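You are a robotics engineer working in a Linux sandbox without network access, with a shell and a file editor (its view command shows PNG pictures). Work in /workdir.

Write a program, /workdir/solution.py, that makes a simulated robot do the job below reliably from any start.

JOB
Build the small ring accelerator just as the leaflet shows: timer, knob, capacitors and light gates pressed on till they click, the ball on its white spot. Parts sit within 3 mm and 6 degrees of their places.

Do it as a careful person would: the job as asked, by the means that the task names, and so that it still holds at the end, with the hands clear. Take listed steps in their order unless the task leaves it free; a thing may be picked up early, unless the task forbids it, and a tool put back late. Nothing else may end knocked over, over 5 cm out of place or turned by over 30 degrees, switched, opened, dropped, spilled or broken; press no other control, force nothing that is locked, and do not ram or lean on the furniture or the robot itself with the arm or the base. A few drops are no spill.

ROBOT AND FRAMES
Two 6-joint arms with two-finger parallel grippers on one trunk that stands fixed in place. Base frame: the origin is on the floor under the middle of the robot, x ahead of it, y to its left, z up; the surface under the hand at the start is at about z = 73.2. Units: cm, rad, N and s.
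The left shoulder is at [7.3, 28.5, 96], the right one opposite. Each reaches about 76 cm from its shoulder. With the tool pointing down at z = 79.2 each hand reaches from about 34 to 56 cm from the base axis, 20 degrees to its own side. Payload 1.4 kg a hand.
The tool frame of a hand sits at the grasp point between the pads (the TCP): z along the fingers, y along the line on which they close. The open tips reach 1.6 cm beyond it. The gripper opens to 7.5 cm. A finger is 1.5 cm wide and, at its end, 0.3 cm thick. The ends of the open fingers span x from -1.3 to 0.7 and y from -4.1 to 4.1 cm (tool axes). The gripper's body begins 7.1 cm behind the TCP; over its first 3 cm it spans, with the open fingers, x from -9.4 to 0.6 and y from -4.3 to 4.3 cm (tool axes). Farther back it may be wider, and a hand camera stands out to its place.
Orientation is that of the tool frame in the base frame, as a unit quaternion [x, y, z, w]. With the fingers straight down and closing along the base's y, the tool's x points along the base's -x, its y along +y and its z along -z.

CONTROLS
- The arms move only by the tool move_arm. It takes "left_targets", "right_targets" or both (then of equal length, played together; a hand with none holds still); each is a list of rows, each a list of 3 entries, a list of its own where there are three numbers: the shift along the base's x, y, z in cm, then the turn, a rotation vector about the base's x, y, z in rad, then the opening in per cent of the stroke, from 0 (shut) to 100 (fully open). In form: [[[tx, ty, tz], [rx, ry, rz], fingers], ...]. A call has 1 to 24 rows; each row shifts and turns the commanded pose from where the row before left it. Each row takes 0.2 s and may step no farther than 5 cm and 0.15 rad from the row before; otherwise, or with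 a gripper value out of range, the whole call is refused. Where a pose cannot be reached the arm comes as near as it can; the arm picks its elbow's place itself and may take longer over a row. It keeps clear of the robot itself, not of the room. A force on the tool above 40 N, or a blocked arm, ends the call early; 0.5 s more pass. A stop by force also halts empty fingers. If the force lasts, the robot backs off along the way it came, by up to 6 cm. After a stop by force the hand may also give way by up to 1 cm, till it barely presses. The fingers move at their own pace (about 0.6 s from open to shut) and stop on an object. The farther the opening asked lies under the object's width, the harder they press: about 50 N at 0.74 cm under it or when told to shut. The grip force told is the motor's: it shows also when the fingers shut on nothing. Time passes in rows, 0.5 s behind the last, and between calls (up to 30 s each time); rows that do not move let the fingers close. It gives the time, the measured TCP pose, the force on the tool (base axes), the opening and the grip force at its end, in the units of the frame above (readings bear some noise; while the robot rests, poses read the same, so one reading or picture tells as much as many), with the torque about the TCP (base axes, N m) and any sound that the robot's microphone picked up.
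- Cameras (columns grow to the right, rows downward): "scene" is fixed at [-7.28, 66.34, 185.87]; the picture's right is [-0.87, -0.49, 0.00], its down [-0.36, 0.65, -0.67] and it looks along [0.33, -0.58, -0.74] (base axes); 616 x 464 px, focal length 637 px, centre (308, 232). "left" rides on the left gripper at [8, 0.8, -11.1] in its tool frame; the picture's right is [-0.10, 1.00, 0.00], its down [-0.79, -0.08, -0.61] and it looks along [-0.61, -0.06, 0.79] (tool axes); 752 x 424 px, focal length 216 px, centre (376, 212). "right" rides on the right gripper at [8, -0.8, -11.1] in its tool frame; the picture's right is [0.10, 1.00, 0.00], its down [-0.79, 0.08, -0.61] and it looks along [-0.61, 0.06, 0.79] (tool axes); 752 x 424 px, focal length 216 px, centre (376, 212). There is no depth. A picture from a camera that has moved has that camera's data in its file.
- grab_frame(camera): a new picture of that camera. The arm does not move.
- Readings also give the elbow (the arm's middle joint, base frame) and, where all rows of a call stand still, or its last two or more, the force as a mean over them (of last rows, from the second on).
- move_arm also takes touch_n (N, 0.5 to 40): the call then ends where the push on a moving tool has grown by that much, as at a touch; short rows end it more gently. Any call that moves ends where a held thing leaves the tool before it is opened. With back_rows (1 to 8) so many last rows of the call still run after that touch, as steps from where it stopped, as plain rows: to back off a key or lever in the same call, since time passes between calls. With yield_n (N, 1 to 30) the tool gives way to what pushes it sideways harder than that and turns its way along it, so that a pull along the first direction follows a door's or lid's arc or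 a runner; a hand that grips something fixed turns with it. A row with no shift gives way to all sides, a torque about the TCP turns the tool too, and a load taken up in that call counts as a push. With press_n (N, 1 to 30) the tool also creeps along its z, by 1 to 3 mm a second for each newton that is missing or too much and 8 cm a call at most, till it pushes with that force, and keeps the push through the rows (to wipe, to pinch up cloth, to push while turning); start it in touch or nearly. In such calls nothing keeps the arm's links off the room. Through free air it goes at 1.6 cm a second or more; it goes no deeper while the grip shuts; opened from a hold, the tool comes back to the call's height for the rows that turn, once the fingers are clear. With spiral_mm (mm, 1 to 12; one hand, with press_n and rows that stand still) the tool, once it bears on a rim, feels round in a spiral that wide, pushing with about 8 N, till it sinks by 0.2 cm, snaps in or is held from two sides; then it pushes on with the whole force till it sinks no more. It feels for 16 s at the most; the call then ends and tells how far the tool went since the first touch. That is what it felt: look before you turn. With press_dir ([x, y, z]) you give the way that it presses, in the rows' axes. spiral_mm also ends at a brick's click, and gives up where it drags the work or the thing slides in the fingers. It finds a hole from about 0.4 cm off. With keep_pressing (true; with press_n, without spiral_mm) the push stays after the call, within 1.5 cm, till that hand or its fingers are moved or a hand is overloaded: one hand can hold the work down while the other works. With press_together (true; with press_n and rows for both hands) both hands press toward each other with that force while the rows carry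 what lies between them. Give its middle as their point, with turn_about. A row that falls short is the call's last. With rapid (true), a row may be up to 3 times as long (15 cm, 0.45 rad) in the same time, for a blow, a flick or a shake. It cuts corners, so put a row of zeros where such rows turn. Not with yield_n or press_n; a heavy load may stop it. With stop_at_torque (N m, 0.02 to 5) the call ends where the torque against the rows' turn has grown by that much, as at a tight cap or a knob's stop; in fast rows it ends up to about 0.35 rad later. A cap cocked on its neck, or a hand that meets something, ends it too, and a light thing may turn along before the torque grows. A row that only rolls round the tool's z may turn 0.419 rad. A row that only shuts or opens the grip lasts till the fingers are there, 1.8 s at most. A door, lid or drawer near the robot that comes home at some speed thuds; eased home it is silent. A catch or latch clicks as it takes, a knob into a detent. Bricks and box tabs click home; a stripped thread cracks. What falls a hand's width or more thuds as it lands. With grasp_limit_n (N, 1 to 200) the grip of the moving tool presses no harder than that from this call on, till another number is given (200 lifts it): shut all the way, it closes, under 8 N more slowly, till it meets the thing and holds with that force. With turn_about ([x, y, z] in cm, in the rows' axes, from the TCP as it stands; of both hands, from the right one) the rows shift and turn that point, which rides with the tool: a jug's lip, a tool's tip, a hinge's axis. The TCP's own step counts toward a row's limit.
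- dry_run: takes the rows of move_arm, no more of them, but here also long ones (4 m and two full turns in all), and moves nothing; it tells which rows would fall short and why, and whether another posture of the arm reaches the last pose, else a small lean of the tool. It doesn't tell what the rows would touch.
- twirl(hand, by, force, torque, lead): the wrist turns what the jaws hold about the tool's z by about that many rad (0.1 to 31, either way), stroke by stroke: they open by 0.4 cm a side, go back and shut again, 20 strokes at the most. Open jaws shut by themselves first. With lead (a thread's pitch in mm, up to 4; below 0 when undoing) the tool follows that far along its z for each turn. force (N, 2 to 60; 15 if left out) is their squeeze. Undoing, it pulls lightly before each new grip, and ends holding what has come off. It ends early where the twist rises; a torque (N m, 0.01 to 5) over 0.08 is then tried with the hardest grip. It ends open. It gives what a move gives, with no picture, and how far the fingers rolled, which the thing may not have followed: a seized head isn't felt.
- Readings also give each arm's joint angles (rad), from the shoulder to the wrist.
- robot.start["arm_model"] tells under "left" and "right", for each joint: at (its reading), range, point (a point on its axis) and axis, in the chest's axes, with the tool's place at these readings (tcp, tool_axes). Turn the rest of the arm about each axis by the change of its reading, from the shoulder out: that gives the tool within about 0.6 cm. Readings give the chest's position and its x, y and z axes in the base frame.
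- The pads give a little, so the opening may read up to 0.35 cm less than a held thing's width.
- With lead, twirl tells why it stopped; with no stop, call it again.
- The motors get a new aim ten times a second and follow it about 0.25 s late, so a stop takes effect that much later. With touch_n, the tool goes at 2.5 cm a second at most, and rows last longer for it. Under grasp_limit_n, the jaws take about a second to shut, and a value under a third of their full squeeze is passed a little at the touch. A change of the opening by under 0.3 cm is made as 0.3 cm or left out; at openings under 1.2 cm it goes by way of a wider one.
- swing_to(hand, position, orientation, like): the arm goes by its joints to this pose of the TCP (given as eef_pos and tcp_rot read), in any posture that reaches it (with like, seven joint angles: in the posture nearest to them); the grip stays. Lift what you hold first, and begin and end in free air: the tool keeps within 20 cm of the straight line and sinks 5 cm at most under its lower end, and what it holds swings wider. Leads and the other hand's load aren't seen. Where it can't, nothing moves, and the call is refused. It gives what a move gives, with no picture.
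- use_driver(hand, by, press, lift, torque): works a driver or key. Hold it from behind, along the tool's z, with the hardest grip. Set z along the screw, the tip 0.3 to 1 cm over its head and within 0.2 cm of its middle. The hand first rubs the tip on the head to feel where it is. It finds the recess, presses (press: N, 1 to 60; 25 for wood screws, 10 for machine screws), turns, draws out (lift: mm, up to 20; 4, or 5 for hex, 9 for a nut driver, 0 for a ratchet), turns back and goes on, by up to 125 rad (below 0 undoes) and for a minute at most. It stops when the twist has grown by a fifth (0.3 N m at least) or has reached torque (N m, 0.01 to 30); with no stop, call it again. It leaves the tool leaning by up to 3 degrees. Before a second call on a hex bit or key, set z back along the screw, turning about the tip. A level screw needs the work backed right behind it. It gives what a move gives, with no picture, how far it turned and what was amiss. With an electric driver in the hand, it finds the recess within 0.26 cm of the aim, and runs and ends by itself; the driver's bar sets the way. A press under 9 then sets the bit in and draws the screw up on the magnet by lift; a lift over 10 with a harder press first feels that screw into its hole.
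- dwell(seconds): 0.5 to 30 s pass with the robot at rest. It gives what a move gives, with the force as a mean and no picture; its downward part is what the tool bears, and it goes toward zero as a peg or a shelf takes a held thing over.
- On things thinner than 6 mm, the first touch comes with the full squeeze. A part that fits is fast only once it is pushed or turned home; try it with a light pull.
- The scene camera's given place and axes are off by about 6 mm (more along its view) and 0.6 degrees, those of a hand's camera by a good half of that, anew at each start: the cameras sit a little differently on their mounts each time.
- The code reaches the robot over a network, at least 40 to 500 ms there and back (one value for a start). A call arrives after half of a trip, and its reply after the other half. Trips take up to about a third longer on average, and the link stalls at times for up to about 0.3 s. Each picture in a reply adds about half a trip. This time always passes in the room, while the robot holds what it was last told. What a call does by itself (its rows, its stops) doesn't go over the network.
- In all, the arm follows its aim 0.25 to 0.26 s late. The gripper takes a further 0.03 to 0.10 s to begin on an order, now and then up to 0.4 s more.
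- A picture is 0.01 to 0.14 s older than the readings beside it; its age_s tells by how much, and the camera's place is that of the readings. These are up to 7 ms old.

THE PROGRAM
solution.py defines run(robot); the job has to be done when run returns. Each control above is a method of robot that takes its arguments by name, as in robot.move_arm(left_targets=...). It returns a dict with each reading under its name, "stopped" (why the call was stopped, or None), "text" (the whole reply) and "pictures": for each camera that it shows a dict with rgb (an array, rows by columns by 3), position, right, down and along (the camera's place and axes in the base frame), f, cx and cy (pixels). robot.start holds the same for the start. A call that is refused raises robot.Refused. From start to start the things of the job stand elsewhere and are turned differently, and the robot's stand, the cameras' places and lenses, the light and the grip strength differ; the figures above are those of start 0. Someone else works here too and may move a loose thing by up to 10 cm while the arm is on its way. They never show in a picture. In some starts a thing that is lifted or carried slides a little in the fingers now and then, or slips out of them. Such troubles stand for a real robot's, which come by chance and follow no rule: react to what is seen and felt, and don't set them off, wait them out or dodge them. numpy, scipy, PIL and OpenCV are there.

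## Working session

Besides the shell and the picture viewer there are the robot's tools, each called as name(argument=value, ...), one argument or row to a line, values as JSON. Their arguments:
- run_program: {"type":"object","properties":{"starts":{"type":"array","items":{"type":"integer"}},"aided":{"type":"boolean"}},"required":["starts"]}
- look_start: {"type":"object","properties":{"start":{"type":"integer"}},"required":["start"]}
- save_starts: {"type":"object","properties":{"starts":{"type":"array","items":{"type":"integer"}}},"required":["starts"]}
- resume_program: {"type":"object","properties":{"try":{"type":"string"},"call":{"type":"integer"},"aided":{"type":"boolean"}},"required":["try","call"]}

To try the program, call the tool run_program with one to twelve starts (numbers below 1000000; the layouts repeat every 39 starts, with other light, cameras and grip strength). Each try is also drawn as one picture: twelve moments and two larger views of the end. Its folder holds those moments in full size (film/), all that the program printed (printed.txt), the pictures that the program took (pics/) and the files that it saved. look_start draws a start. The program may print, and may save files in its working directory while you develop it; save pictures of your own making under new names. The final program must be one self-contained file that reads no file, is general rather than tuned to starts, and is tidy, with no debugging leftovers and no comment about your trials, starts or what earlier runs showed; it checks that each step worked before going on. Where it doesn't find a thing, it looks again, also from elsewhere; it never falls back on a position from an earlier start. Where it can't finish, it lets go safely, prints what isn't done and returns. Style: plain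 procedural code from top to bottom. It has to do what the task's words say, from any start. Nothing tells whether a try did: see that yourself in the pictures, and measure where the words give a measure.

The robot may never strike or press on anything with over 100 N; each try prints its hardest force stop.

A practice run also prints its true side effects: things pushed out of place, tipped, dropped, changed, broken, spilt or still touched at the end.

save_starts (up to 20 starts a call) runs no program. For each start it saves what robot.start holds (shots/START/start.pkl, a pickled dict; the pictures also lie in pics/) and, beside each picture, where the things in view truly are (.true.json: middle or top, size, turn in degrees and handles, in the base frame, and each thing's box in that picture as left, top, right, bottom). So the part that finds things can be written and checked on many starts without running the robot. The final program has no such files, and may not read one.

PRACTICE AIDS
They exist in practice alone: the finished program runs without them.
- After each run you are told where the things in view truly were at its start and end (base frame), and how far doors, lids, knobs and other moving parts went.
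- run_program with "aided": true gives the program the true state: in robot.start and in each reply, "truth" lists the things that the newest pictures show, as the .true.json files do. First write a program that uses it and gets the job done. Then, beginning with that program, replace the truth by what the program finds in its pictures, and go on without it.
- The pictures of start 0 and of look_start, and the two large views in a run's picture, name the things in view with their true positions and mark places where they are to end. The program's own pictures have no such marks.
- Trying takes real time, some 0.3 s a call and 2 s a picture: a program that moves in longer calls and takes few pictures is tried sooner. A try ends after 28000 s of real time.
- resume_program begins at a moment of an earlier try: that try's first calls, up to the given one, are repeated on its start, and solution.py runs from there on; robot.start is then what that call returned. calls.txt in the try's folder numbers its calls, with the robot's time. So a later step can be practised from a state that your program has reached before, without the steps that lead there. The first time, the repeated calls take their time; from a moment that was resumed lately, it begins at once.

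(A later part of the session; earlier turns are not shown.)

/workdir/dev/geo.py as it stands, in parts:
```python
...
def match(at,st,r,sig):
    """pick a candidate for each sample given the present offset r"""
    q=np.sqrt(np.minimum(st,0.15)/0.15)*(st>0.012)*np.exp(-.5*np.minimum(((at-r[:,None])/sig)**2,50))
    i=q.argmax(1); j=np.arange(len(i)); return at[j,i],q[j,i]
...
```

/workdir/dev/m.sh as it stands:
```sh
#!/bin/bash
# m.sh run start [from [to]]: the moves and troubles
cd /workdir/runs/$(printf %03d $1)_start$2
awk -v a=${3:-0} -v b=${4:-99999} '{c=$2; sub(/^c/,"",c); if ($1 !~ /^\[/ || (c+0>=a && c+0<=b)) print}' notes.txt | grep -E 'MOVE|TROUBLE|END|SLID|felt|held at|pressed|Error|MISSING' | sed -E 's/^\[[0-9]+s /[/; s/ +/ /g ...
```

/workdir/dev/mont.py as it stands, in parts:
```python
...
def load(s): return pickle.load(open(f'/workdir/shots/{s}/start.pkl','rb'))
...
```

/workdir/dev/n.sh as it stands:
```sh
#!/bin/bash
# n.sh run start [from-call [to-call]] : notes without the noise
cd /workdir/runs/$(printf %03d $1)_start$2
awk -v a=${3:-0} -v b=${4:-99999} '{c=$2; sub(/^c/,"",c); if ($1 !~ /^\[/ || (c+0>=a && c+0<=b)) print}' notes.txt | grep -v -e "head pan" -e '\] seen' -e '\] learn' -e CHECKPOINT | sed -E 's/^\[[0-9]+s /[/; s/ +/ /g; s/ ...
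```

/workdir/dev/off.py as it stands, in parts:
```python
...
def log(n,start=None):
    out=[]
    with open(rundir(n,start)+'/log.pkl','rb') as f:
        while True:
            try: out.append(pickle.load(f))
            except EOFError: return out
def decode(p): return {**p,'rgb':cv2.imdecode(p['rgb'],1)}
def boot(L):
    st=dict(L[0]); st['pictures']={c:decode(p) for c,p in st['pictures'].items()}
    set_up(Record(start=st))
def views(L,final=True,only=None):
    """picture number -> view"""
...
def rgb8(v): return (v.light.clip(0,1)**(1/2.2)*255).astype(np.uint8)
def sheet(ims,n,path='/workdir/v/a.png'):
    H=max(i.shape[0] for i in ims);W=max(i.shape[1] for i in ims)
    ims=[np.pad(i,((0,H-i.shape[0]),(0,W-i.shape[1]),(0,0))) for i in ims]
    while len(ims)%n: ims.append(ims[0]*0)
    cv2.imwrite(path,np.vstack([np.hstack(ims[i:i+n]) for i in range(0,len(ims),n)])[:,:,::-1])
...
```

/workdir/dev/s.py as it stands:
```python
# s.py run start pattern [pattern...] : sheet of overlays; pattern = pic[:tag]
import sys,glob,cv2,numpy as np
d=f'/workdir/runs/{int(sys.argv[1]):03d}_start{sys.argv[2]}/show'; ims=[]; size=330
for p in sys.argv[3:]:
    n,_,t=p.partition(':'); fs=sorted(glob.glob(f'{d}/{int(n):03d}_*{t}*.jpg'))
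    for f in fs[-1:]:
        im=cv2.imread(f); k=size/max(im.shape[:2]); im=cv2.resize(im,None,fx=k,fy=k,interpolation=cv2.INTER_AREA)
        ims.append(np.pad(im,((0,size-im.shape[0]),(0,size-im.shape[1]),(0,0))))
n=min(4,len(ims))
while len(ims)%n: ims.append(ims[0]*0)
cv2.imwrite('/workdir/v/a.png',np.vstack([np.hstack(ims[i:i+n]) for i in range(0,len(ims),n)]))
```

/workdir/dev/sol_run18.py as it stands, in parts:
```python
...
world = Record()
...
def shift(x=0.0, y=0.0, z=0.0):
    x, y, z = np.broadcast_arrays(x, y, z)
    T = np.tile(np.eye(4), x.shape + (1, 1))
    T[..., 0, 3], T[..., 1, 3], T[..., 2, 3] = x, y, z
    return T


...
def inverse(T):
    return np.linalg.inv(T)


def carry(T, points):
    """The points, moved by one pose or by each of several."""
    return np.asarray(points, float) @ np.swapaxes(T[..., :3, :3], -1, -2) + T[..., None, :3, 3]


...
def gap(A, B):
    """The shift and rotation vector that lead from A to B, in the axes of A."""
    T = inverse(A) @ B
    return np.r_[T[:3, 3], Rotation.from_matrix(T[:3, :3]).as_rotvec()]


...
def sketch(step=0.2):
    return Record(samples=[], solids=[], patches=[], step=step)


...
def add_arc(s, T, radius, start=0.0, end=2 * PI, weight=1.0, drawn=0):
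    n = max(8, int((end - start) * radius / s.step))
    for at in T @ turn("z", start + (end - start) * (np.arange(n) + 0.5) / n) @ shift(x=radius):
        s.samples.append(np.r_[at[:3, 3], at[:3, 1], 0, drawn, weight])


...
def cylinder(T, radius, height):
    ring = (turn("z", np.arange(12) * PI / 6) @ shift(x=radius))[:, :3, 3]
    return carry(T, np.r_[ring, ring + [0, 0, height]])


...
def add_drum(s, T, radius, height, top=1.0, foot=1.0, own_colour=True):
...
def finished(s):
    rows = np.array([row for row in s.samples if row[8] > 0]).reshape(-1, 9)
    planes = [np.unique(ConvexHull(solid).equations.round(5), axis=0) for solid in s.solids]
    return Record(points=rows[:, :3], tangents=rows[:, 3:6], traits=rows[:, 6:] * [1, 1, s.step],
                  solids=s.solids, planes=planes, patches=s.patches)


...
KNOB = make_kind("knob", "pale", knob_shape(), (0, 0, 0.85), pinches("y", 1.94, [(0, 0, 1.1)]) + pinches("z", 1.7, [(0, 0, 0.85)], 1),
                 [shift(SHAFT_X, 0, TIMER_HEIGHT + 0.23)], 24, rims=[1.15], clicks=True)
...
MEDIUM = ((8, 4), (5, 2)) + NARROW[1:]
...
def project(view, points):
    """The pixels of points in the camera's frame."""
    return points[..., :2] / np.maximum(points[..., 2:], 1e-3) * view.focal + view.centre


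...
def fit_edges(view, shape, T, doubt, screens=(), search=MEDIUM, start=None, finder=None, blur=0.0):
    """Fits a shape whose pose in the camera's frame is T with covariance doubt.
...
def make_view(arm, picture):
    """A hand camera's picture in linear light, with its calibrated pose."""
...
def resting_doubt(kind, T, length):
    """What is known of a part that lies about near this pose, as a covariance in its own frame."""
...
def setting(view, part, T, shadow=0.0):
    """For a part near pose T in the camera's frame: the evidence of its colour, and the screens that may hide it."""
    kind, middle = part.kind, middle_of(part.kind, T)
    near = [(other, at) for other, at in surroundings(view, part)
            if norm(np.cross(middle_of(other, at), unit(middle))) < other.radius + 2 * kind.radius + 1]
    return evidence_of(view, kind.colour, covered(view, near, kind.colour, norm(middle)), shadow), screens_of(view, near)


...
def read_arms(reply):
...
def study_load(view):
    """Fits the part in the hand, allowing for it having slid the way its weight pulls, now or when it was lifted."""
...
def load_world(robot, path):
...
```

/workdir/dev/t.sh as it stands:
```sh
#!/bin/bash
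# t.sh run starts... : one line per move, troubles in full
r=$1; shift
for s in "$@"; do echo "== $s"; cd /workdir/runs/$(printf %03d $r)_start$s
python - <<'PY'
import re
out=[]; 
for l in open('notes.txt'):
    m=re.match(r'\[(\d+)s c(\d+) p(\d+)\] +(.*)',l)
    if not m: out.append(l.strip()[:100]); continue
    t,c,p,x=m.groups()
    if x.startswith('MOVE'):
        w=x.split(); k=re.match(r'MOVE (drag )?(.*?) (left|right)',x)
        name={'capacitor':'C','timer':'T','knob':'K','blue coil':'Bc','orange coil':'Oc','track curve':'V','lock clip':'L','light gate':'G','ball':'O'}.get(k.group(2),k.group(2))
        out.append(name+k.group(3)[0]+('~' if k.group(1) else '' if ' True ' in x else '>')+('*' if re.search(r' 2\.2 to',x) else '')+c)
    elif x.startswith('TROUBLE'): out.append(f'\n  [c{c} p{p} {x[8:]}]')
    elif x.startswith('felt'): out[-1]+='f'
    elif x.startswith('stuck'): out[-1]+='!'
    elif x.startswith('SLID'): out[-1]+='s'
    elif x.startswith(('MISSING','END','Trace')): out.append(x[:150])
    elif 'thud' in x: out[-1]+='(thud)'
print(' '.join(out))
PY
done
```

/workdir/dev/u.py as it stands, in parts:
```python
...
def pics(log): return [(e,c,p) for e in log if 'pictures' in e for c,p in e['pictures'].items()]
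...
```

View /workdir/v/a.png

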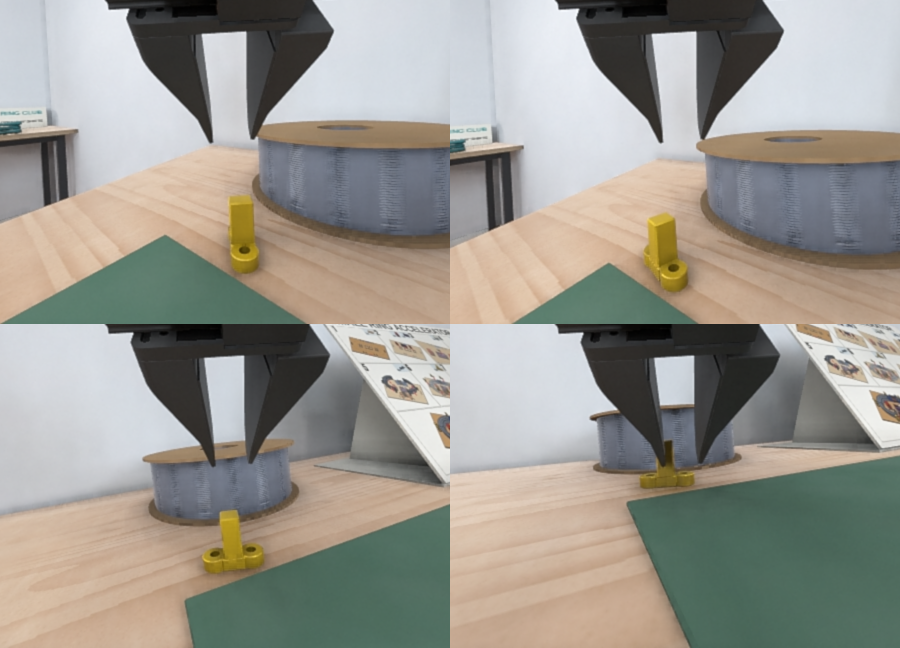

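```bash
cd /workdir/dev; cat > x2.py <<'E'
from off import *
import re
rows=[]
for run in (16,17,18):
  for d in sorted(glob.glob(f'/workdir/runs/{run:03d}_start*')):
    s=int(d.split('start')[-1]); lines=open(d+'/notes.txt').read().split('\n')
    L=log(run,s)
    mv=[(int(re.match(r'\[\d+s c(\d+)',l).group(1)),l,i) for i,l in enumerate(lines) if 'MOVE' in l]
    for (c,l,i),(c2,_,i2) in zip(mv,mv[1:]+[(len(L)-1,0,len(lines))]):
        m=re.search(r'MOVE (.*?) (left|right)',l); a=m.group(2)
        tr=[x for x in lines[i:i2] if 'TROUBLE' in x]
        end=int(re.match(r'\[\d+s c(\d+)',tr[0]).group(1)) if tr else c2
        q=[L[k][a+'_joint angles'][3] for k in range(c+2,end+1) if L[k]['call']=='move_arm']
        if q and min(q)<0.75:
            ks=[k for k in range(c+2,end+1) if L[k]['call']=='move_arm' and L[k][a+'_joint angles'][3]<0.8]
            f=max(np.hypot(*L[k][a+'_ft_force'][:2]) for k in ks)
            rows.append((round(min(q),2),run,s,c,m.group(1),len(ks),round(f),tr[0].split('TROUBLE')[1][:40] if tr else '', 'moving' if any('still moving' in x for x in lines[i:i2]) else ''))
for r in sorted(rows): print(*r)
E
python x2.py
```

```text
0.43 18 94 1005 lock clip 6 5  the fingers have not shut on the part 
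0.45 16 5 203 timer 5 5  
0.46 16 54 1012 drag light gate 7 3  
0.47 18 94 986 lock clip 1 13  the way down is stopped: stopped in row moving
0.48 18 94 55 capacitor 11 5  
0.49 18 92 895 light gate 6 6  
0.49 18 94 996 lock clip 1 5  the arm has not arrived: None 
0.5 16 17 384 track curve 5 5  
0.5 18 95 378 track curve 8 7  
0.51 16 40 579 lock clip 1 5  
0.52 16 5 324 orange coil 6 6  
0.52 18 81 509 lock clip 6 6  
0.52 18 90 596 lock clip 9 6  
0.52 18 94 1068 light gate 10 7  
0.52 18 97 194 timer 6 7  
0.55 18 92 404 track curve 7 4  the arm has not arrived: stopped in row 
0.56 16 40 518 lock clip 2 6  
0.56 17 39 93 ball 7 6  
0.56 18 91 465 lock clip 5 6  
0.57 16 40 387 track curve 8 7  
0.57 16 54 782 lock clip 20 6  
0.57 18 82 470 lock clip 21 8  
0.57 18 86 562 lock clip 7 5  
0.57 18 89 482 lock clip 5 6  
0.58 18 81 470 lock clip 27 5  
0.58 18 87 485 track curve 1 3  
0.58 18 92 690 lock clip 8 7  
0.6 16 5 1118 light gate 4 7  
0.61 16 54 668 lock clip 41 7  
0.61 16 54 1042 light gate 7 6  
0.62 16 12 645 lock clip 6 6  
0.62 18 94 772 track curve 4 6  
0.63 18 96 242 timer 7 5  
0.64 18 87 542 lock clip 22 6  
0.64 18 94 461 knob 3 3  
0.64 18 97 408 track curve 9 5  
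0.65 16 5 620 lock clip 9 6  the part does not go onto its place 
0.65 16 12 717 lock clip 6 5  
0.65 18 81 383 track curve 6 6  
0.65 18 89 543 lock clip 21 6  
0.66 16 5 529 track curve 6 4  
0.66 16 5 1054 drag light gate 2 4  
0.66 16 54 202 timer 6 7  
0.66 16 54 444 track curve 6 6  
0.66 18 90 223 knob 3 3  the fingers have met something 
0.66 18 97 983 light gate 8 6  
0.68 16 5 1068 drag light gate 1 1  
0.69 16 5 352 track curve 18 6  
0.69 16 12 242 knob 5 4  
0.69 16 40 267 orange coil 5 6  the fingers have met something 
0.69 16 54 938 drag light gate 1 4  
0.69 18 91 372 track curve 2 2  
0.7 16 5 1196 ball 1 4  no grasp suits the part 
0.7 17 41 110 drag ball 1 1  
0.7 18 90 564 lock clip 11 7  
0.7 18 96 564 lock clip 13 7  
0.7 18 96 680 lock clip 22 7  
0.71 16 54 62 capacitor 4 8  
0.71 18 81 349 track curve 6 4  
0.71 18 90 232 knob 6 5  
0.71 18 97 578 lock clip 4 2  
0.72 16 5 958 lock clip 8 4  
0.72 16 10 597 lock clip 3 3  
0.72 16 40 423 track curve 21 7  
0.72 18 97 842 drag light gate 4 4  
0.73 16 5 1038 drag light gate 1 6  
0.73 16 10 481 lock clip 5 3  
0.73 16 12 616 lock clip 4 6  
0.73 18 81 573 lock clip 2 6  
0.73 18 86 597 lock clip 16 6  
0.73 18 92 329 track curve 4 5  the arm has not arrived: stopped in row 
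0.73 18 94 915 lock clip 5 5  
0.74 16 17 347 track curve 2 7  
0.74 18 82 777 light gate 5 6  
0.75 18 90 660 lock clip 4 5  
```

```bash
cd /workdir; dev/n.sh 18 94 49 56 | grep -v -e rise -e 'found [^c]' | head -12;  dev/n.sh 18 94 140 166 | grep -v -e rise -e lower | head -30; dev/m.sh 18 94 288 583
```

```text
[c49 p23] found capacitor [45.9 -27.9 74.2 ] 0.8
[c49 p23] found capacitor [66.0 -36.4 74.0] 0.7
[c49 p23] MOVE capacitor right [45.9 -27.9 74.2 ] 4.0 1.0 to [32.1 -12.7 73.2] False 4.6 [0.0 0.7 -0.6]
[c51 p24] recheck blue coil False 0.7 0.7 [-1.0 15.0 1.0 -0.3 0.3 0.1]
[c51 p24] recheck orange coil False 0.5 0.4 [4.7 4.1 0.8 1.3 4.4 2.3 ]
[c51 p24] recheck timer False 0.7 0.8 [1.6 21.8 0.4 0.3 0.5 0.2]
[c51 p24] recheck green disc False 0.7 0.4 [1.7 12.9 -0.3 0.0 -0.0 -3.9]
[c51 p24] recheck light gate False 0.8 0.8 [1.5 11.0 2.0 -0.3 -0.3 0.4]
[c51 p24] recheck ball False 0.4 0.0 [1.3 -19.7 0.0 -0. 0. 0. ]
[c51 p24] recheck capacitor True 0.5 0.7 [-0.9 14.6 1.5 0.3 -0.0 -0.2]
[c51 p24] TROUBLE the part is not where it was
[c55 p25] found capacitor [45.8 -27.8 74.1] 0.9
[c140 p36] recheck orange coil False 0.8 0.8 [-0.4 -1.1 -0.8 -0.4 -0.4 -0.3]
[c140 p36] recheck green disc False 0.9 0.7 [-2.7 -16.8 0.3 -0.0 -0. 4.8]
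[c140 p36] recheck ball False 0.8 0.8 [-0.7 -1.4 -0.1 -0. 0. 0.0]
[c140 p36] recheck capacitor True 0.9 0.9 [2.1 -4.1 -0.1 2.1 0.6 0.7]
[c140 p36] MOVE capacitor right [45.8 -28.2 74.1] 4.0 1.0 to [31.9 -12.7 73.2] False 5.5 [0.0 0.7 -0.6]
[c142 p37] recheck blue coil False 0.7 0.8 [0.0 9.3 1.4 0.1 0.3 0.3]
[c142 p37] recheck orange coil False 0.5 0.4 [4.3 -2.9 2. 3.0 -1.3 -0.9 ]
[c142 p37] recheck green disc False 0.6 0.3 [-3.6 7.9 0.1 0.1 0.3 0.5]
[c142 p37] recheck ball False 0.4 0.0 [-4.2 -19.9 0.2 -0. -0. -0. ]
[c142 p37] recheck capacitor True 0.4 0.8 [-1.1 12.1 1.3 0.0 0.2 0.6]
[c142 p37] TROUBLE the part is not where it was
[c146 p38] found capacitor [45.8 -27.8 74.1] 0.9
[c148 p39] recheck orange coil False 0.8 0.7 [0.2 0.8 0.0 0.1 0.0 0.1 ]
[c148 p39] recheck green disc False 0.9 0.8 [0.4 0.1 -0.1 0.0 -0.0 10.5]
[c148 p39] recheck ball False 0.8 0.8 [0.2 0.7 -0.0 -0. 0. 0.3]
[c148 p39] recheck capacitor True 0.9 0.9 [0.2 -3.2 -0.8 1.1 0.4 -0.1]
[c148 p39] MOVE capacitor right [45.8 -28.1 74.0] 4.0 1.0 to [31.9 -12.7 73.2] False 6.5 [0.0 0.7 -0.6]
[c150 p40] recheck blue coil False 0.6 0.8 [0.5 7.9 1.0 0.0 0.4 0.3]
[c150 p40] recheck orange coil False 0.5 0.3 [4.7 -4.0 1.7 4.1 -1.0 -1.0]
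[c150 p40] recheck green disc False 0.6 0.3 [-2.2 8.1 -0.4 -0.0 0.3 -1.5 ]
[c150 p40] recheck ball False 0.4 0.0 [1.5 -18.9 0.2 0. -0. 0. ]
[c150 p40] recheck capacitor True 0.4 0.8 [-0.5 12.4 1.3 0.2 0.4 -0.7]
[c150 p40] TROUBLE the part is not where it was
[c154 p41] found capacitor [45.8 -27.8 74.2 ] 0.9
[c156 p42] recheck orange coil False 0.8 0.7 [-0.3 0.2 -0.3 -0.0 0.0 -0.0]
[c156 p42] recheck green disc False 0.9 0.7 [-1.0 1.0 0.0 0.0 0.0 -8.1]
[c156 p42] recheck ball False 0.8 0.8 [-0.9 0.5 -0.0 -0. 0. 0.5]
[c156 p42] recheck capacitor True 0.9 0.8 [-0.1 -2.8 -1.7 -0.6 0.1 -0.9 ]
[c156 p42] MOVE capacitor right [45.8 -28.1 74.0] 4.0 1.0 to [31.9 -12.7 73.2] False 7.0 [0.0 0.7 -0.6]
[c158 p43] recheck blue coil False 0.7 0.7 [-0.3 8.7 0.9 0.0 0.3 0.3]
[c288 p58] MOVE knob right [27.7 -21.3] 1.9 1.0 to [46.5 6.1] True 2.0
[c303 p62] SLID [-0.6 -0.8 1.2 -9.0 2.2 0.8]
[c317 p62] held at [-0.0 -0.3 -6.2]
[c322 p62] felt [-0.1 0.0 -6.2]
[c333 p62] pressed False [2.0 -3.2 -0.4]
[c350 p63] held at [-6.4 10.8 -11.5]
[c351 p63] felt [-7.3 9.3 -2.9]
[c363 p63] pressed False [-7.2 7.5 3.4]
[c380 p64] held at [-5.5 25.8 -1.4]
[c392 p64] pressed False [-7.0 22.8 5.7]
[c416 p66] held at [1.3 -2.5 -2.1]
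[c426 p66] pressed False [1.4 -3.2 3.2]
[c435 p67] TROUBLE the part does not go onto its place
[c439 p68] SLID [-0.2 -1.1 -0.9 -0.8 -0.3 -0.0]
[c451 p68] MOVE knob left [32.1 -12.6] 1.9 1.0 to [46.4 6.2] True 1.2
[c455 p69] TROUBLE the part is not where it was
[c461 p70] MOVE knob left [26.4 -17.6] 1.9 1.0 to [46.4 6.2] True 1.1
[c476 p74] SLID [0.6 0.5 4.0 3.8 -4.3 -0.3]
[c488 p74] held at [-0.5 1.5 -3.2]
[c491 p74] felt [0.7 0.6 -2.7]
[c502 p74] pressed False [0.0 2.2 3.6]
[c532 p76] held at [-0.6 -0.1 -4.6]
[c537 p76] felt [0.1 0.7 -4.4]
[c548 p76] pressed False [-0.4 1.8 2.0]
[c567 p78] held at [-1.5 1.1 -10.8]
[c570 p78] felt [1.3 -3.3 -2.5]
[c578 p78] pressed True [0.7 -1.2 3.6]
[c583 p78] MOVE blue coil right [41.1 -15.5] 4.6 1.0 to [44.4 14.1] True 4.9
```

```bash
cd /workdir; grep -h 'has not arrived' runs/01[678]*/notes.txt | cut -c1-220; python dev/s.py 18 94 24:hover 37:hover 44:grasp 62:hand 63:hand 66:hand 74:hand 76:hand; dev/n.sh 18 94 303 334 | grep -v -e 'settle' | cut -c1-130
```

```text
[1209s c449 p86] TROUBLE the arm has not arrived: stopped in row 4 (right hand): the held thing left the tool; the commanded pose is now the measured one
[462s c198 p46] TROUBLE the arm has not arrived: stopped in row 5 (right hand): the held thing left the tool; the commanded pose is now the measured one
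[609s c223 p48] TROUBLE the arm has not arrived: stopped in row 6 (right hand): the held thing left the tool; the commanded pose is now the measured one
[1794s c630 p117] TROUBLE the arm has not arrived: None
[975s c337 p65] TROUBLE the arm has not arrived: stopped in row 8 (right hand): the held thing left the tool; the commanded pose is now the measured one
[1197s c415 p78] TROUBLE the arm has not arrived: stopped in row 4 (left hand): the held thing left the tool; the commanded pose is now the measured one
[2966s c999 p142] TROUBLE the arm has not arrived: None
[c303 p62] refit 0.7 0.7 [0.3 0.3 -1.0 0.0 -0.4 1.1] free 0.0 [-0.6 -0.8 1.2 -9.0 2.2 0.8]
[c303 p62] SLID [-0.6 -0.8 1.2 -9.0 2.2 0.8]
[c309 p62] lower [-0.3 0.1 -16.8 -0.1 0.1 -0.0] lag [0. 0. 0.] [2. -0.5 0.2]
[c310 p62] lower [-0.1 0.2 -14.2 -0.2 0.1 -0.0] lag [-0.1 0.2 -0.4] [0.1 -0.7 0.8]
[c311 p62] lower [-0.2 0.1 -12.7 0.1 0.1 0.3] lag [-0.4 0.3 -2. ] [-1.2 0.2 0. ]
[c312 p62] lower [-0.4 0.4 -11.0 -0.2 -0.0 -0.0] lag [-0.8 0.8 -3.3] [-4.2 -1.1 1.2]
[c313 p62] lower [0.5 -1.1 -11.1 -0.2 -0.2 -0.1] lag [-0.2 -0.2 -6.3] [-2.9 -1.9 1.2]
[c314 p62] lower [1.3 -1.8 -9.7 -0.4 0.0 -0.0] lag [1.1 -2.0 -8.1] [3.4 1.2 -0.1]
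[c315 p62] lower [0.2 -0.0 -6.6 -0.2 -0.2 -0.2 ] lag [1.3 -2.0 -7.9] [-3. -0.8 0.8]
[c316 p62] lower [0.6 -0.9 -6.1 -0.2 -0.3 -0.2] lag [1.7 -2.9 -13.4] [-2.3 -2.2 4.6]
[c317 p62] held at [-0.0 -0.3 -6.2 -0.2 -0.2 -0.2] False
[c318 p62] circled 0.3 [0.4 -0.0 -6.2 -0.4 -0.0 0.0] lag [0.0 -0.2 -3.5] [-2.6 -1.5 3.1]
[c319 p62] circled 0.4 [0.1 0.4 -6.5 -0.1 0.0 -0.1] lag [0.1 0.1 -3.7] [0.1 0.8 1.2]
[c320 p62] circled 0.5 [-0.2 -0.2 -6.7 0.2 0.0 -0.2] lag [-0.1 -0.1 -3.7] [-2.1 -1.3 4. ]
[c321 p62] circled 0.7 [0.4 0.0 -5.8 0. 0. 0.3] lag [0.3 -0.1 -2.6] [-0.4 -0.4 2.2]
[c322 p62] circled 0.8 [-0.1 0.0 -6.2 -0.0 -0.4 0.0] lag [0.2 0.0 -3.8] [-2.2 -1.9 3.4]
[c322 p62] felt [-0.1 0.0 -6.2 -0.0 -0.4 0.0] False [-2.2 -1.9 3.4]
[c322 p62] press [-0.1 0.0 -6.2 -0.0 -0.4 0.0] lag [0.2 0.0 -3.8] [-2.2 -1.9 3.4]
[c323 p62] press [0.7 -0.9 -5.9 -0.4 0.0 -0.1] lag [1.0 -1.0 -10.6] [-1.1 -0.9 4.8]
[c324 p62] press [0.6 -1.1 -5.2 -0.3 -0.1 -0.1] lag [0.9 -1.2 -16.8] [-3.8 -2.5 5.6]
[c325 p62] press [1.3 -1.5 -3.8 -0.6 -0.2 -0.2] lag [1.7 -1.6 -22.4] [-4.3 -4.1 9.7]
[c326 p62] press [1.3 -1.5 -3.7 -0.7 -0.2 -0.0] lag [1.7 -1.5 -29.4] [-5.8 -5.6 9.2]
[c327 p62] press [1.0 -1.7 -3.0 -0.4 -0.6 -0.2] lag [1.5 -1.7 -35.6] [-4.7 -4.9 11.3]
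[c328 p62] press [1.6 -2.5 -2.7 -0.5 -0.5 -0.1] lag [2.0 -2.6 -42.3] [-3.3 -5.7 13.7]
[c329 p62] press [2.0 -2.3 -1.8 -0.7 -0.3 -0.0] lag [2.4 -2.4 -48.5 ] [-6.3 -8. 15.5]
[c330 p62] press [2.0 -2.3 -1.8 -0.7 -0.3 -0.0] lag [2.4 -2.4 -55.5 ] [-5.9 -7.9 17. ]
[c331 p62] press [1.6 -2.5 -1.9 -0.6 -0.4 -0.1] lag [2.0 -2.6 -62.5] [-8.3 -9.9 18.5]
[c332 p62] press [1.5 -2.5 -0.9 -0.6 -0.4 -0.1] lag [2.0 -2.6 -68.6] [-6.9 -10. 20.1]
[c333 p62] pressed False [2.0 -3.2 -0.4 -0.5 -0.3 -0.2] [-8.1 -12.3 22.8]
```

View /workdir/v/a.png

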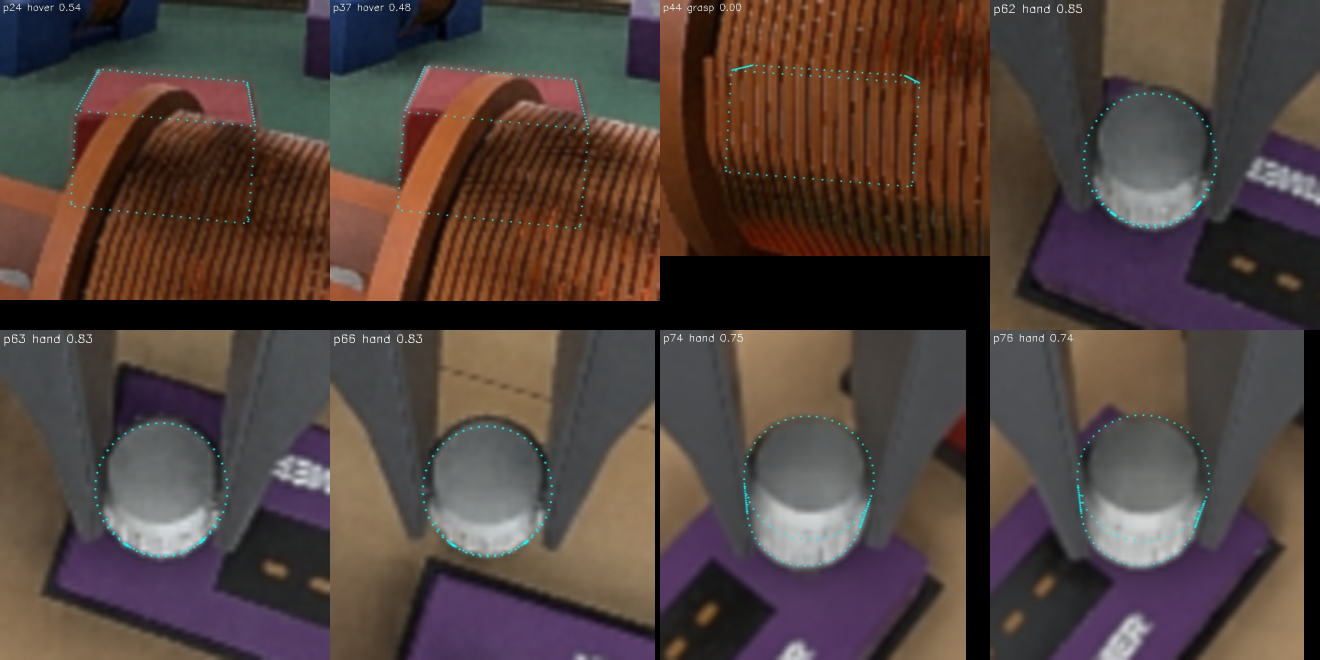

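```bash
cd /workdir/dev; cat > x2.py <<'E'
import re,glob
for run in (16,18):
  for d in sorted(glob.glob(f'/workdir/runs/{run:03d}_start*')):
    s=int(d.split('start')[-1]); on=False; out=[]
    for l in open(d+'/notes.txt'):
        if 'MOVE' in l: on='MOVE knob' in l
        if not on: continue
        l=re.sub(r'(\.\d)\d+',r'\1',re.sub(r' +',' ',l)).replace('[ ','[').replace(' ]',']')
        v=re.findall(r'\[([-\d. ]+)\]',l)
        if 'held at' in l: out.append('h'+v[0].split()[2])
        if 'felt' in l: out.append('f'+v[0].split()[2])
        if 'SLID' in l: out.append('S('+' '.join(v[0].split()[2:5])+')')
        if 'pressed' in l: out.append(('OK ' if 'True' in l else 'NO ')+v[0].split()[2]+' ['+v[1]+'];')
    print(run,s,' '.join(out))
E
python x2.py; cat > x1.py <<'E'
from off import *
L=log(18,94); boot(L)
V=views(L,False,{58,59,60,61,69,70,71,72,73})
ims=[]
for n,v in V.items():
    t=[t for t in v.truth or [] if 'knob' in t['name']]
    w=L[v.call]['world']; p=[p for p in w['parts'] if p['kind']=='knob'][0]
    if p['pose'] is None: continue
    px=project(v,carry(inverse(v.pose),[p['pose'][:3,3]+[0,0,.8]]))[0].astype(int); print(n,px,t[:1])
    if (px<30).any(): continue
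    ims.append(cv2.resize(rgb8(v)[px[1]-28:px[1]+28,px[0]-28:px[0]+28],None,fx=5,fy=5,interpolation=cv2.INTER_CUBIC)[::-1,::-1])
sheet(ims,4)
E
python x1.py
```

```text
16 10 h-0.3 OK 0.9 [-4.1 1.3 17.4];
16 12 h-1.1 OK 0.4 [2.9 0.6 18.1];
16 17 h1.8 OK 3.8 [-3.8 0.9 15.];
16 40 h-0.7 OK 1. [-3.7 -4. 20.3];
16 5 S(3.4 2.1 3.1) h1.0 OK 3.0 [-4.4 0.9 15.9];
16 54 h0.2 OK 2.0 [-6.5 0.1 16.4];
18 81 h1.4 OK 3.3 [-4.5 1.3 14.7];
18 82 h1.1 OK 3.0 [-3.1 1.3 13.6];
18 86 h1.0 OK 3.1 [-4.2 0.3 18.];
18 87 h0.3 OK 3.4 [-4.6 -2.7 17.4];
18 89 h1.7 OK 1.7 [-1.5 2.1 11.6];
18 90 h-9.7 f-2.8 OK 0.5 [-5.2 -3.4 16.3];
18 91 h-0.7 OK 0.6 [-2.4 -4.1 13.4];
18 92 h0.7 OK 2.8 [-5.2 2.8 18.1];
18 94 S(1.2 -9.0 2.2) h-6.2 f-6.2 NO -0.4 [-8.1 -12.3 22.8]; h-11.5 f-2.9 NO 3.4 [-3.9 -12. 21.5]; h-1.4 NO 5.7 [-6.5 -11.3 20.7]; h-2.1 NO 3.2 [-6.7 -11.1 19.2]; S(-0.9 -0.8 -0.3) S(4.0 3.8 -4.3) h-3.2 f-2.7 NO 3.6 [-2.4 5. 22.8]; h-4.6 f-4.4 NO 2.0 [-3.7 5.4 22.5]; h-10.8 f-2.5 OK 3.6 [-1.5 4. 15.9];
18 95 h-1.7 OK -0.5 [-2.4 -1.2 12.5];
18 96 h-7.8 f-2.9 OK -1.6 [-3. -2.1 20.];
18 97 h-1.2 OK -0.1 [-4.1 2.2 17.7];
58 [-19684 -11280] []
59 [366 184] []
60 [368 200] []
69 [376 156] []
71 [375 166] []
72 [368 195] []
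```

View /workdir/v/a.png

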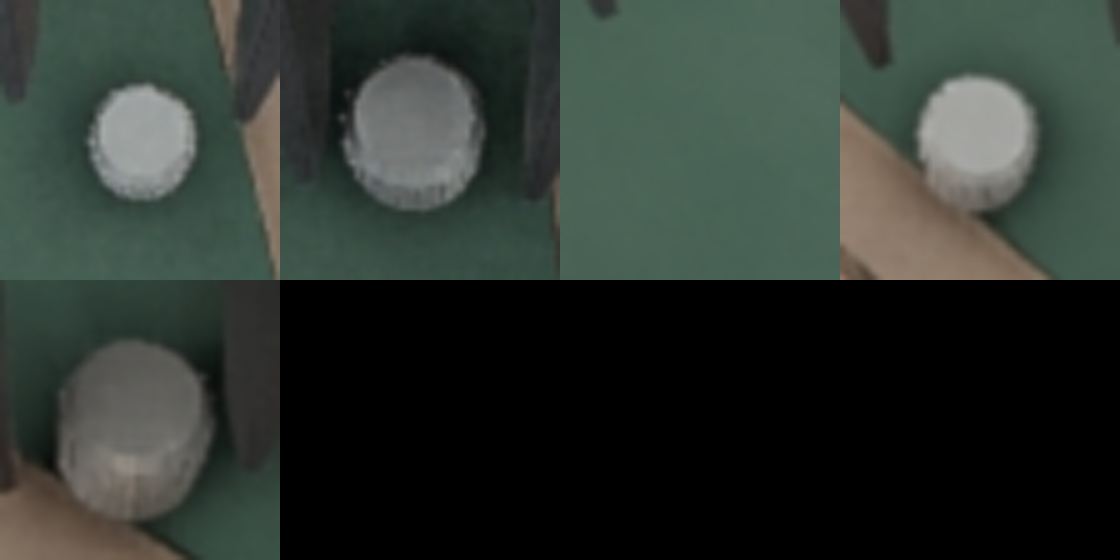

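```bash
cd /workdir/dev; cat > x4.py <<'E'
from off import *
import re
# collect the knob's grasp and hand views
data=[]
for run in (16,18):
  for d in sorted(glob.glob(f'/workdir/runs/{run:03d}_start*')):
    s=int(d.split('start')[-1]); on=False; pics=set()
    for l in open(d+'/notes.txt'):
        if 'MOVE' in l: on='MOVE knob' in l
        if on and 'refit' in l: pics.add(int(re.match(r'\[\d+s c\d+ p(\d+)',l).group(1)))
    L=log(run,s); n=0
    for i,e in enumerate(L):
        if e['call']=='grab_frame':
            n+=1
            if n in pics: data.append((run,s,n,e,[x for x in L[:i] if x['call']!='grab_frame'][-1]))
pickle.dump(data,open('knob.pkl','wb')); print(len(data))
E
python x4.py; cat > x5.py <<'E'
from off import *
data=pickle.load(open('knob.pkl','rb'))
def shape(rt,h,r,h0=0,wt=1,wk=0.5):
    s=sketch(0.12)
    if rt is None: add_drum(s,shift(),r,1.7,foot=0.7)
    else:
        add_drum(s,shift(z=h0),r,h-h0,top=wk,foot=0.7); add_arc(s,shift(z=1.7),rt,weight=wt); s.solids.append(cylinder(shift(),rt,1.7))
    return finished(s)
items=[]
for run,s,n,e,last in data:
    S.load_world(None,e['world']); read_arms(last); arm=world.arms[e['args']['camera']=='right']
    if arm.load is not None: continue
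    v=make_view(arm,decode(e['pictures'][arm.name])); part=[p for p in world.parts if p.kind is KNOB][0]
    T=inverse(v.pose)@part.pose; items.append((v,T,resting_doubt(KNOB,part.pose,0.3),setting(v,part,T,0.5)[1]))
print(len(items))
def sc(sh):
    f=[fit_edges(v,sh,T,d,scr,MEDIUM[1:],blur=0.4) for v,T,d,scr in items]
    return round(np.mean([x.score for x in f]),3), np.mean([gap(T,x.pose)[:3] for x,(v,T,d,scr) in zip(f,items)],0)*10
print('old',sc(shape(None,0,.97)))
for r in (0.94,0.97,1.0):
  for rt in (0.8,0.84,0.88):
    print(r,rt,[ (h,float(sc(shape(rt,h,r))[0])) for h in (1.3,1.4,1.5,1.6)])
E
python x5.py
```

```text
73
22
old (np.float64(0.649), array([ 0.03,  0.06, -0.46]))
0.94 0.8 [(1.3, 0.742), (1.4, 0.753), (1.5, 0.751), (1.6, 0.698)]
0.94 0.84 [(1.3, 0.7), (1.4, 0.707), (1.5, 0.69), (1.6, 0.659)]
0.94 0.88 [(1.3, 0.628), (1.4, 0.63), (1.5, 0.624), (1.6, 0.628)]
0.97 0.8 [(1.3, 0.741), (1.4, 0.755), (1.5, 0.751), (1.6, 0.696)]
0.97 0.84 [(1.3, 0.724), (1.4, 0.734), (1.5, 0.729), (1.6, 0.689)]
0.97 0.88 [(1.3, 0.654), (1.4, 0.664), (1.5, 0.658), (1.6, 0.633)]
1.0 0.8 [(1.3, 0.69), (1.4, 0.716), (1.5, 0.728), (1.6, 0.694)]
1.0 0.84 [(1.3, 0.706), (1.4, 0.731), (1.5, 0.729), (1.6, 0.698)]
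1.0 0.88 [(1.3, 0.672), (1.4, 0.682), (1.5, 0.703), (1.6, 0.66)]
```

```bash
cd /workdir/dev; cat > x6.py <<'E'
exec(open('x5.py').read().split("print('old'")[0])
for rt in (0.76,0.78,0.8,0.82):
    print(rt,[ (h,h0,float(sc(shape(rt,h,0.96,h0))[0])) for h in (1.4,1.47) for h0 in (0,0.12,0.25)])
new=shape(0.8,1.45,0.96,0.0); old=shape(None,0,.97)
# hand views: free tilt about the pads
for run,s,n,e,last in data:
    S.load_world(None,e['world']); read_arms(last); arm=world.arms[e['args']['camera']=='right']
    if arm.load is None: continue
    v=make_view(arm,decode(e['pictures'][arm.name]))
    out=[]
    for sh in (old,new):
        sh.patches=KNOB.shape.patches; KNOB.shape=sh; S.load_world(None,e['world']); read_arms(last); arm=world.arms[e['args']['camera']=='right']; v.arm=arm
        log_=[]; S.note=lambda *a: log_.append(a)
        h=arm.usual_hold; S.study_load(v); a=[x for x in log_ if 'refit' in x[0]][0]
        out.append('%.2f %s free %+.2f %s'%(a[2],a[3].round(0)[[2,3,4]],a[5],a[6].round(0)[[2,3,4]]))
    print(run,s,n,' | '.join(out))
E
python x6.py
```

```text
22
0.76 [(1.4, 0, 0.693), (1.4, 0.12, 0.704), (1.4, 0.25, 0.676), (1.47, 0, 0.7), (1.47, 0.12, 0.716), (1.47, 0.25, 0.695)]
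0.78 [(1.4, 0, 0.738), (1.4, 0.12, 0.736), (1.4, 0.25, 0.7), (1.47, 0, 0.745), (1.47, 0.12, 0.748), (1.47, 0.25, 0.713)]
0.8 [(1.4, 0, 0.756), (1.4, 0.12, 0.738), (1.4, 0.25, 0.702), (1.47, 0, 0.76), (1.47, 0.12, 0.75), (1.47, 0.25, 0.717)]
0.82 [(1.4, 0, 0.745), (1.4, 0.12, 0.725), (1.4, 0.25, 0.68), (1.47, 0, 0.745), (1.47, 0.12, 0.73), (1.47, 0.25, 0.698)]
16 10 48 0.75 [-1. -0. -0.] free -0.14 [-2. -0. -1.] | 0.81 [1. 0. 1.] free -0.15 [1. 0. 1.]
16 10 49 0.78 [-1. -0. -0.] free -0.12 [-0.  2.  8.] | 0.82 [1. 0. 1.] free -0.13 [1. 0. 1.]
16 12 57 0.78 [ 1.  0. -0.] free -0.17 [ 1.  0. -0.] | 0.84 [ 3.  0. -1.] free -0.16 [ 3.  1. -1.]
16 12 58 0.80 [ 1. -0.  0.] free -0.16 [ 1. -0.  0.] | 0.86 [ 3.  0. -1.] free -0.15 [ 3.  1. -1.]
16 17 46 0.74 [-1. -0.  0.] free -0.10 [ 0.  5. -6.] | 0.83 [ 1.  1. -0.] free -0.15 [ 1.  1. -1.]
16 17 47 0.77 [-1. -0.  0.] free -0.07 [ 0.  5. -6.] | 0.84 [ 1.  0. -0.] free -0.14 [ 1.  1. -1.]
16 40 48 0.70 [ 1. -0. -0.] free -0.16 [ 1. -1. -1.] | 0.77 [ 3. -0.  1.] free -0.16 [ 3. -1.  2.]
16 40 49 0.69 [ 1. -0. -0.] free -0.17 [ 1. -1. -0.] | 0.37 [ 0.  0. -1.] free +0.20 [ 3. -0.  2.]
16 5 51 0.44 [ 1. -0. -0.] free +0.07 [4. 2. 3.] | 0.38 [ 0. -0. -0.] free +0.12 [3. 0. 0.]
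16 5 54 0.69 [-1. -0. -0.] free -0.17 [-1. -1. -0.] | 0.75 [ 1.  0. -1.] free -0.16 [ 1.  1. -1.]
16 5 55 0.76 [-1. -0. -0.] free -0.11 [-1. -1. -1.] | 0.77 [ 1.  0. -1.] free -0.14 [ 1.  1. -2.]
16 54 57 0.79 [-1. -0. -0.] free -0.15 [-1. -1. -0.] | 0.82 [ 1.  1. -0.] free -0.15 [ 1.  1. -1.]
16 54 58 0.77 [-1. -0. -0.] free -0.15 [-1. -1. -0.] | 0.79 [ 1.  0. -0.] free -0.15 [ 1.  1. -1.]
18 81 45 0.74 [-2. -0. -0.] free -0.13 [-2. -1.  0.] | 0.78 [ 0.  1. -0.] free -0.13 [ 1.  2. -1.]
18 81 46 0.69 [-1. -0. -0.] free -0.11 [-0.  8. -2.] | 0.73 [ 0.  1. -0.] free -0.14 [ 1.  1. -1.]
18 82 50 0.56 [0. 0. 1.] free -0.06 [ 0. -1.  6.] | 0.64 [ 1. -1.  2.] free -0.11 [ 2. -1.  4.]
18 82 51 0.54 [ 0. -0.  3.] free -0.05 [ 4. -0. -1.] | 0.65 [ 1. -0.  2.] free -0.11 [ 2. -1.  4.]
18 86 52 0.67 [-1. -0.  0.] free -0.07 [ 0.  5. -5.] | 0.76 [ 1.  0. -1.] free -0.15 [ 1.  0. -1.]
18 86 53 0.72 [-1. -1.  0.] free -0.03 [ 0.  5. -5.] | 0.81 [ 1.  0. -1.] free -0.14 [ 1.  0. -1.]
18 87 49 0.78 [-2. -0.  0.] free -0.10 [-1.  5. -5.] | 0.84 [ 0.  0. -0.] free -0.15 [ 0.  1. -1.]
18 87 50 0.83 [-2. -0.  0.] free -0.14 [-1.  5. -5.] | 0.86 [ 0.  0. -0.] free -0.14 [ 0.  1. -1.]
18 89 58 0.79 [-2.  0. -1.] free -0.15 [-2.  1. -1.] | 0.72 [ 0.  1. -1.] free -0.13 [ 0.  3. -1.]
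18 89 59 0.82 [-2.  0. -1.] free -0.16 [-2.  1. -1.] | 0.78 [ 1.  1. -0.] free -0.14 [ 1.  3. -1.]
18 90 55 0.78 [ 1. -0.  0.] free -0.14 [ 1. -1.  1.] | 0.80 [ 3.  0. -0.] free -0.15 [ 4.  1. -0.]
18 90 56 0.76 [ 1. -0.  0.] free -0.13 [ 1. -1.  1.] | 0.81 [ 3.  0. -0.] free -0.15 [ 4.  1. -0.]
18 91 46 0.68 [ 1.  0. -1.] free -0.13 [ 1.  2. -2.] | 0.80 [ 3. -0. -0.] free -0.15 [ 3. -1. -0.]
18 91 47 0.73 [ 1.  0. -0.] free -0.16 [ 1.  1. -1.] | 0.81 [ 3. -1. -0.] free -0.15 [ 3. -1. -0.]
18 92 52 0.76 [-1.  0.  1.] free -0.15 [-1. -0.  2.] | 0.82 [ 1.  0. -0.] free -0.14 [ 1.  0. -1.]
18 92 53 0.73 [-1. -0.  0.] free -0.08 [ 1.  2. -7.] | 0.79 [ 1.  0. -1.] free -0.15 [ 1.  0. -1.]
18 94 61 0.77 [-0. -0. -0.] free -0.15 [ 0. -9.  2.] | 0.85 [ 1.  1. -0.] free -0.17 [ 0.  1. -1.]
18 94 62 0.70 [-1.  0. -0.] free +0.07 [ 1. -9.  2.] | 0.83 [ 1.  1. -0.] free -0.15 [ 1.  1. -1.]
18 94 63 0.83 [ 0. -0. -0.] free -0.13 [ 1. -1. -0.] | 0.61 [ 2. -0.  0.] free +0.01 [ 8.  2. -1.]
18 94 64 0.81 [-0.  1. -0.] free -0.09 [-2. -0. -0.] | 0.62 [2. 0. 0.] free +0.07 [ 8.  0. -0.]
18 94 65 0.78 [ 1.  1. -1.] free -0.03 [-3. -9.  2.] | 0.54 [9. 2. 1.] free +0.05 [ 8.  0. -1.]
18 94 66 0.83 [-2. -1. -0.] free -0.02 [-1. -1. -0.] | 0.52 [ 0. -1. -0.] free +0.14 [ 8.  0. -1.]
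18 94 67 0.76 [-3. -1. -0.] free -0.02 [-1. -1. -0.] | 0.53 [-3. -1. -0.] free +0.11 [ 8.  1. -1.]
18 94 68 0.76 [-3. -0. -0.] free +0.01 [-1. -1. -0.] | 0.46 [-4. -1.  0.] free +0.30 [ 9. -0. -1.]
18 94 73 0.69 [ 2. -0.  0.] free -0.07 [ 3.  4. -4.] | 0.49 [ 2.  1. -1.] free +0.02 [ 6.  3. -4.]
18 94 74 0.54 [ 1. -0.  0.] free +0.12 [ 4.  4. -4.] | 0.53 [ 2. -1.  0.] free +0.10 [ 6. -1.  2.]
18 94 75 0.68 [ 0.  1. -1.] free -0.12 [-1.  1. -2.] | 0.70 [ 3.  0. -0.] free -0.14 [ 4.  0. -1.]
18 94 76 0.74 [ 2.  1. -1.] free -0.11 [ 2.  1. -2.] | 0.67 [ 2.  0. -0.] free -0.13 [ 3. -4.  5.]
18 94 77 0.70 [-2. -1.  2.] free -0.03 [  8.   7. -10.] | 0.67 [ 3.  0. -1.] free -0.07 [ 0. -4.  4.]
18 94 78 0.71 [ 1. -0. -0.] free -0.10 [ 7.  7. -9.] | 0.70 [ 3.  0. -1.] free -0.09 [-0. -4.  5.]
18 95 46 0.75 [-1.  0.  0.] free -0.10 [-0. -5.  5.] | 0.82 [ 0. -1.  0.] free -0.15 [ 0. -1.  1.]
18 95 47 0.65 [ 0.  0. -1.] free -0.01 [-0. -5.  5.] | 0.86 [ 0. -1.  0.] free -0.16 [ 1. -1.  1.]
18 96 57 0.66 [0. 1. 1.] free -0.07 [-0.  3.  2.] | 0.72 [-0.  0. -0.] free -0.13 [-0.  0. -0.]
18 96 60 0.77 [-1. -0.  0.] free -0.13 [-1.  0. -0.] | 0.82 [ 2.  1. -0.] free -0.15 [ 2.  1. -0.]
18 96 61 0.76 [-1.  0.  0.] free -0.15 [-1.  0.  0.] | 0.81 [ 2.  1. -0.] free -0.15 [ 2.  1. -0.]
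18 97 53 0.73 [1. 1. 2.] free -0.04 [0. 2. 4.] | 0.86 [1. 0. 1.] free -0.14 [0. 1. 1.]
18 97 56 0.71 [ 0. -1. -0.] free -0.16 [-0. -2. -0.] | 0.78 [ 2.  1. -0.] free -0.15 [ 2.  1. -1.]
18 97 57 0.75 [ 0. -1. -0.] free -0.15 [ 0. -1. -0.] | 0.77 [ 2.  1. -0.] free -0.14 [ 2.  2. -1.]
```

```bash
cd /workdir; dev/t.sh 18 89 | cut -c1-600 | tail -8; dev/n.sh 18 89 735 775 | grep -v -e rise -e 'recheck.*False' | cut -c1-140 | head -40
```

```text
== 89
Cr>73 Cr>94 Cr116f Cr>145s Cr165sf!f Tr214 Kr244 Bcr273 Ocr301s Vr331 Vr359 Vr390 Vr421 Lr451f Lr482 Lr511 Ll543 Ll>576 Lr597 Ll>628 
  [c630 p117 the arm has not arrived: None] Ll>635 Lr658 Gr>690 Gr713f Gr>*741 
  [c759 p135 something lies under the part] 
  [c770 p136 in recovery something lies under the part] 
  [c770 p136 in recovery a pose lies out of reach] Gr775f!f!!f Or862 MISSING [] END cpu 93.83 MB 338
[c735 p132] press [1.4 1.3 -1.2 0.0 0.0 0. ] lag [-3.2 -1.7 -7.0] [-1.4 0.7 6.5]
[c736 p132] TEXT ['heard: snap']
[c736 p132] pressed True [0.6 1.3 -0.5 0.1 0.2 0.2] [-1.8 2. 11.3]
[c741 p132] MOVE light gate right [54.6 -69.8 73.8] 3.4 2.2 to [25.5 -4.5 73.2] False 10.4 [0.7 0.4 -0.5]
[c743 p133] recheck light gate True 0.7 0.5 [-1.4 1.4 -0.4 0.5 -0.0 -0.6]
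[c743 p133] lower [-0.6 -0.4 -52.0 0.7 0.0 -0.5] lag [0. 0. 0.] [0.4 -0.7 -0.5]
[c744 p133] lower [-1.3 0.9 -23.9 0.3 0.3 -0.0] lag [-1.3 1.0 -3.0] [-0.2 0.4 0.4]
[c745 p133] lower [0.3 -1.2 -6.5 -0.6 -0.4 0.0] lag [-0.9 -0.2 -0.1] [-1. 0. 0.2]
[c746 p133] lower [-1.5 -0.0 -2.1 0.2 0.4 -0.1] lag [-2.4 -0.2 -2.2] [2.7 -2.9 -1.9]
[c748 p134] refit 0.5 0.7 [0.0 0.5 0.8 -0.0 -1.2 -0.0] free -0.1 [0.6 0.6 1.0 -0.1 -2.8 -0.1]
[c749 p134] shut 3.6 57.6 [-0.2 1.0 1.2 -0.4 -1.2 0.4]
[c752 p135] refit 0.8 0.8 [0.0 0.2 2. -0.6 -2.1 -2.5] free -0.1 [-0.0 0.1 3.0 -1.0 -2.2 -2.5]
[c752 p135] lower [1. 2.6 -24.5 -2.4 -0.6 2.4] lag [0. 0. 0.] [-0.8 0.2 1.1]
[c753 p135] lower [0.6 0.1 -13.2 0.2 -0.0 0.4] lag [0.6 0.1 0.2] [-1.8 -0.4 0.9]
[c754 p135] lower [-0.1 -0.6 -8.1 -0.0 -0.1 0.1 ] lag [0.4 -0.5 -1.9] [-0.8 -1. 0.9]
[c755 p135] lower [-0.1 -0.6 -8.1 -0.0 -0.1 0.1 ] lag [0.3 -1.1 -4.0] [0.1 -2. 2.4]
[c756 p135] lower [-0.0 -0.3 -7.5 -0.7 -0.1 -0.2] lag [0.2 -1.5 -5.7] [0.3 -0.8 3.1]
[c757 p135] lower [-0.2 -1.1 -7.9 -0.6 -0.2 0.0] lag [-0.0 -2.7 -7.6] [0.4 -1.1 4.8]
[c759 p135] set down [-0.6 -1.1 -7.9 -0.5 -0.7 0.3 ]
[c759 p135] TROUBLE something lies under the part
[c763 p136] refit 0.8 0.8 [0.1 -0.5 2.0 -2.6 -2.4 -2.5] free -0.1 [0.0 -0.7 2.9 -3.1 -2.4 -2.5]
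[c763 p136] lower [-0.9 -1.1 -25.5 -2.4 -0.0 0.1] lag [0. 0. 0.] [0.5 0.4 0.2]
[c764 p136] lower [0.6 1.0 -12.7 -0.0 -0.0 -0.1] lag [0.6 1.0 1.0] [-0.3 -0.5 0. ]
[c765 p136] lower [0.5 0.4 -7.7 -0.1 -0.0 -0.1] lag [1.2 1.5 -0.6] [-1.2 -1. 0.8]
[c766 p136] lower [0.3 0.3 -7.5 0.2 -0.2 -0.0] lag [0. 0. 0.] [-0.2 -1.8 0.9]
[c767 p136] lower [0.3 0.2 -7.4 0.3 -0.2 0.0] lag [0.2 0.2 -3.0] [1.4 -0.2 2.3]
[c768 p136] lower [0.3 0.3 -7.5 0.2 -0.2 -0.0] lag [0.5 0.5 -6.1] [-0.9 -0.2 3.1]
[c770 p136] set down [0.2 0.2 -7.8 0.4 -0.3 0.2]
[c770 p136] TROUBLE in recovery something lies under the part
[c770 p136] TROUBLE in recovery a pose lies out of reach
[c775 p137] found light gate [25.1 -4.2 74.9] 0.7
[c775 p137] MOVE light gate right [25.1 -4.2 74.9] 3.4 1.0 to [47.3 -33.2 76.7] True 1.3 [-0.1 0.0 -0.9]
```

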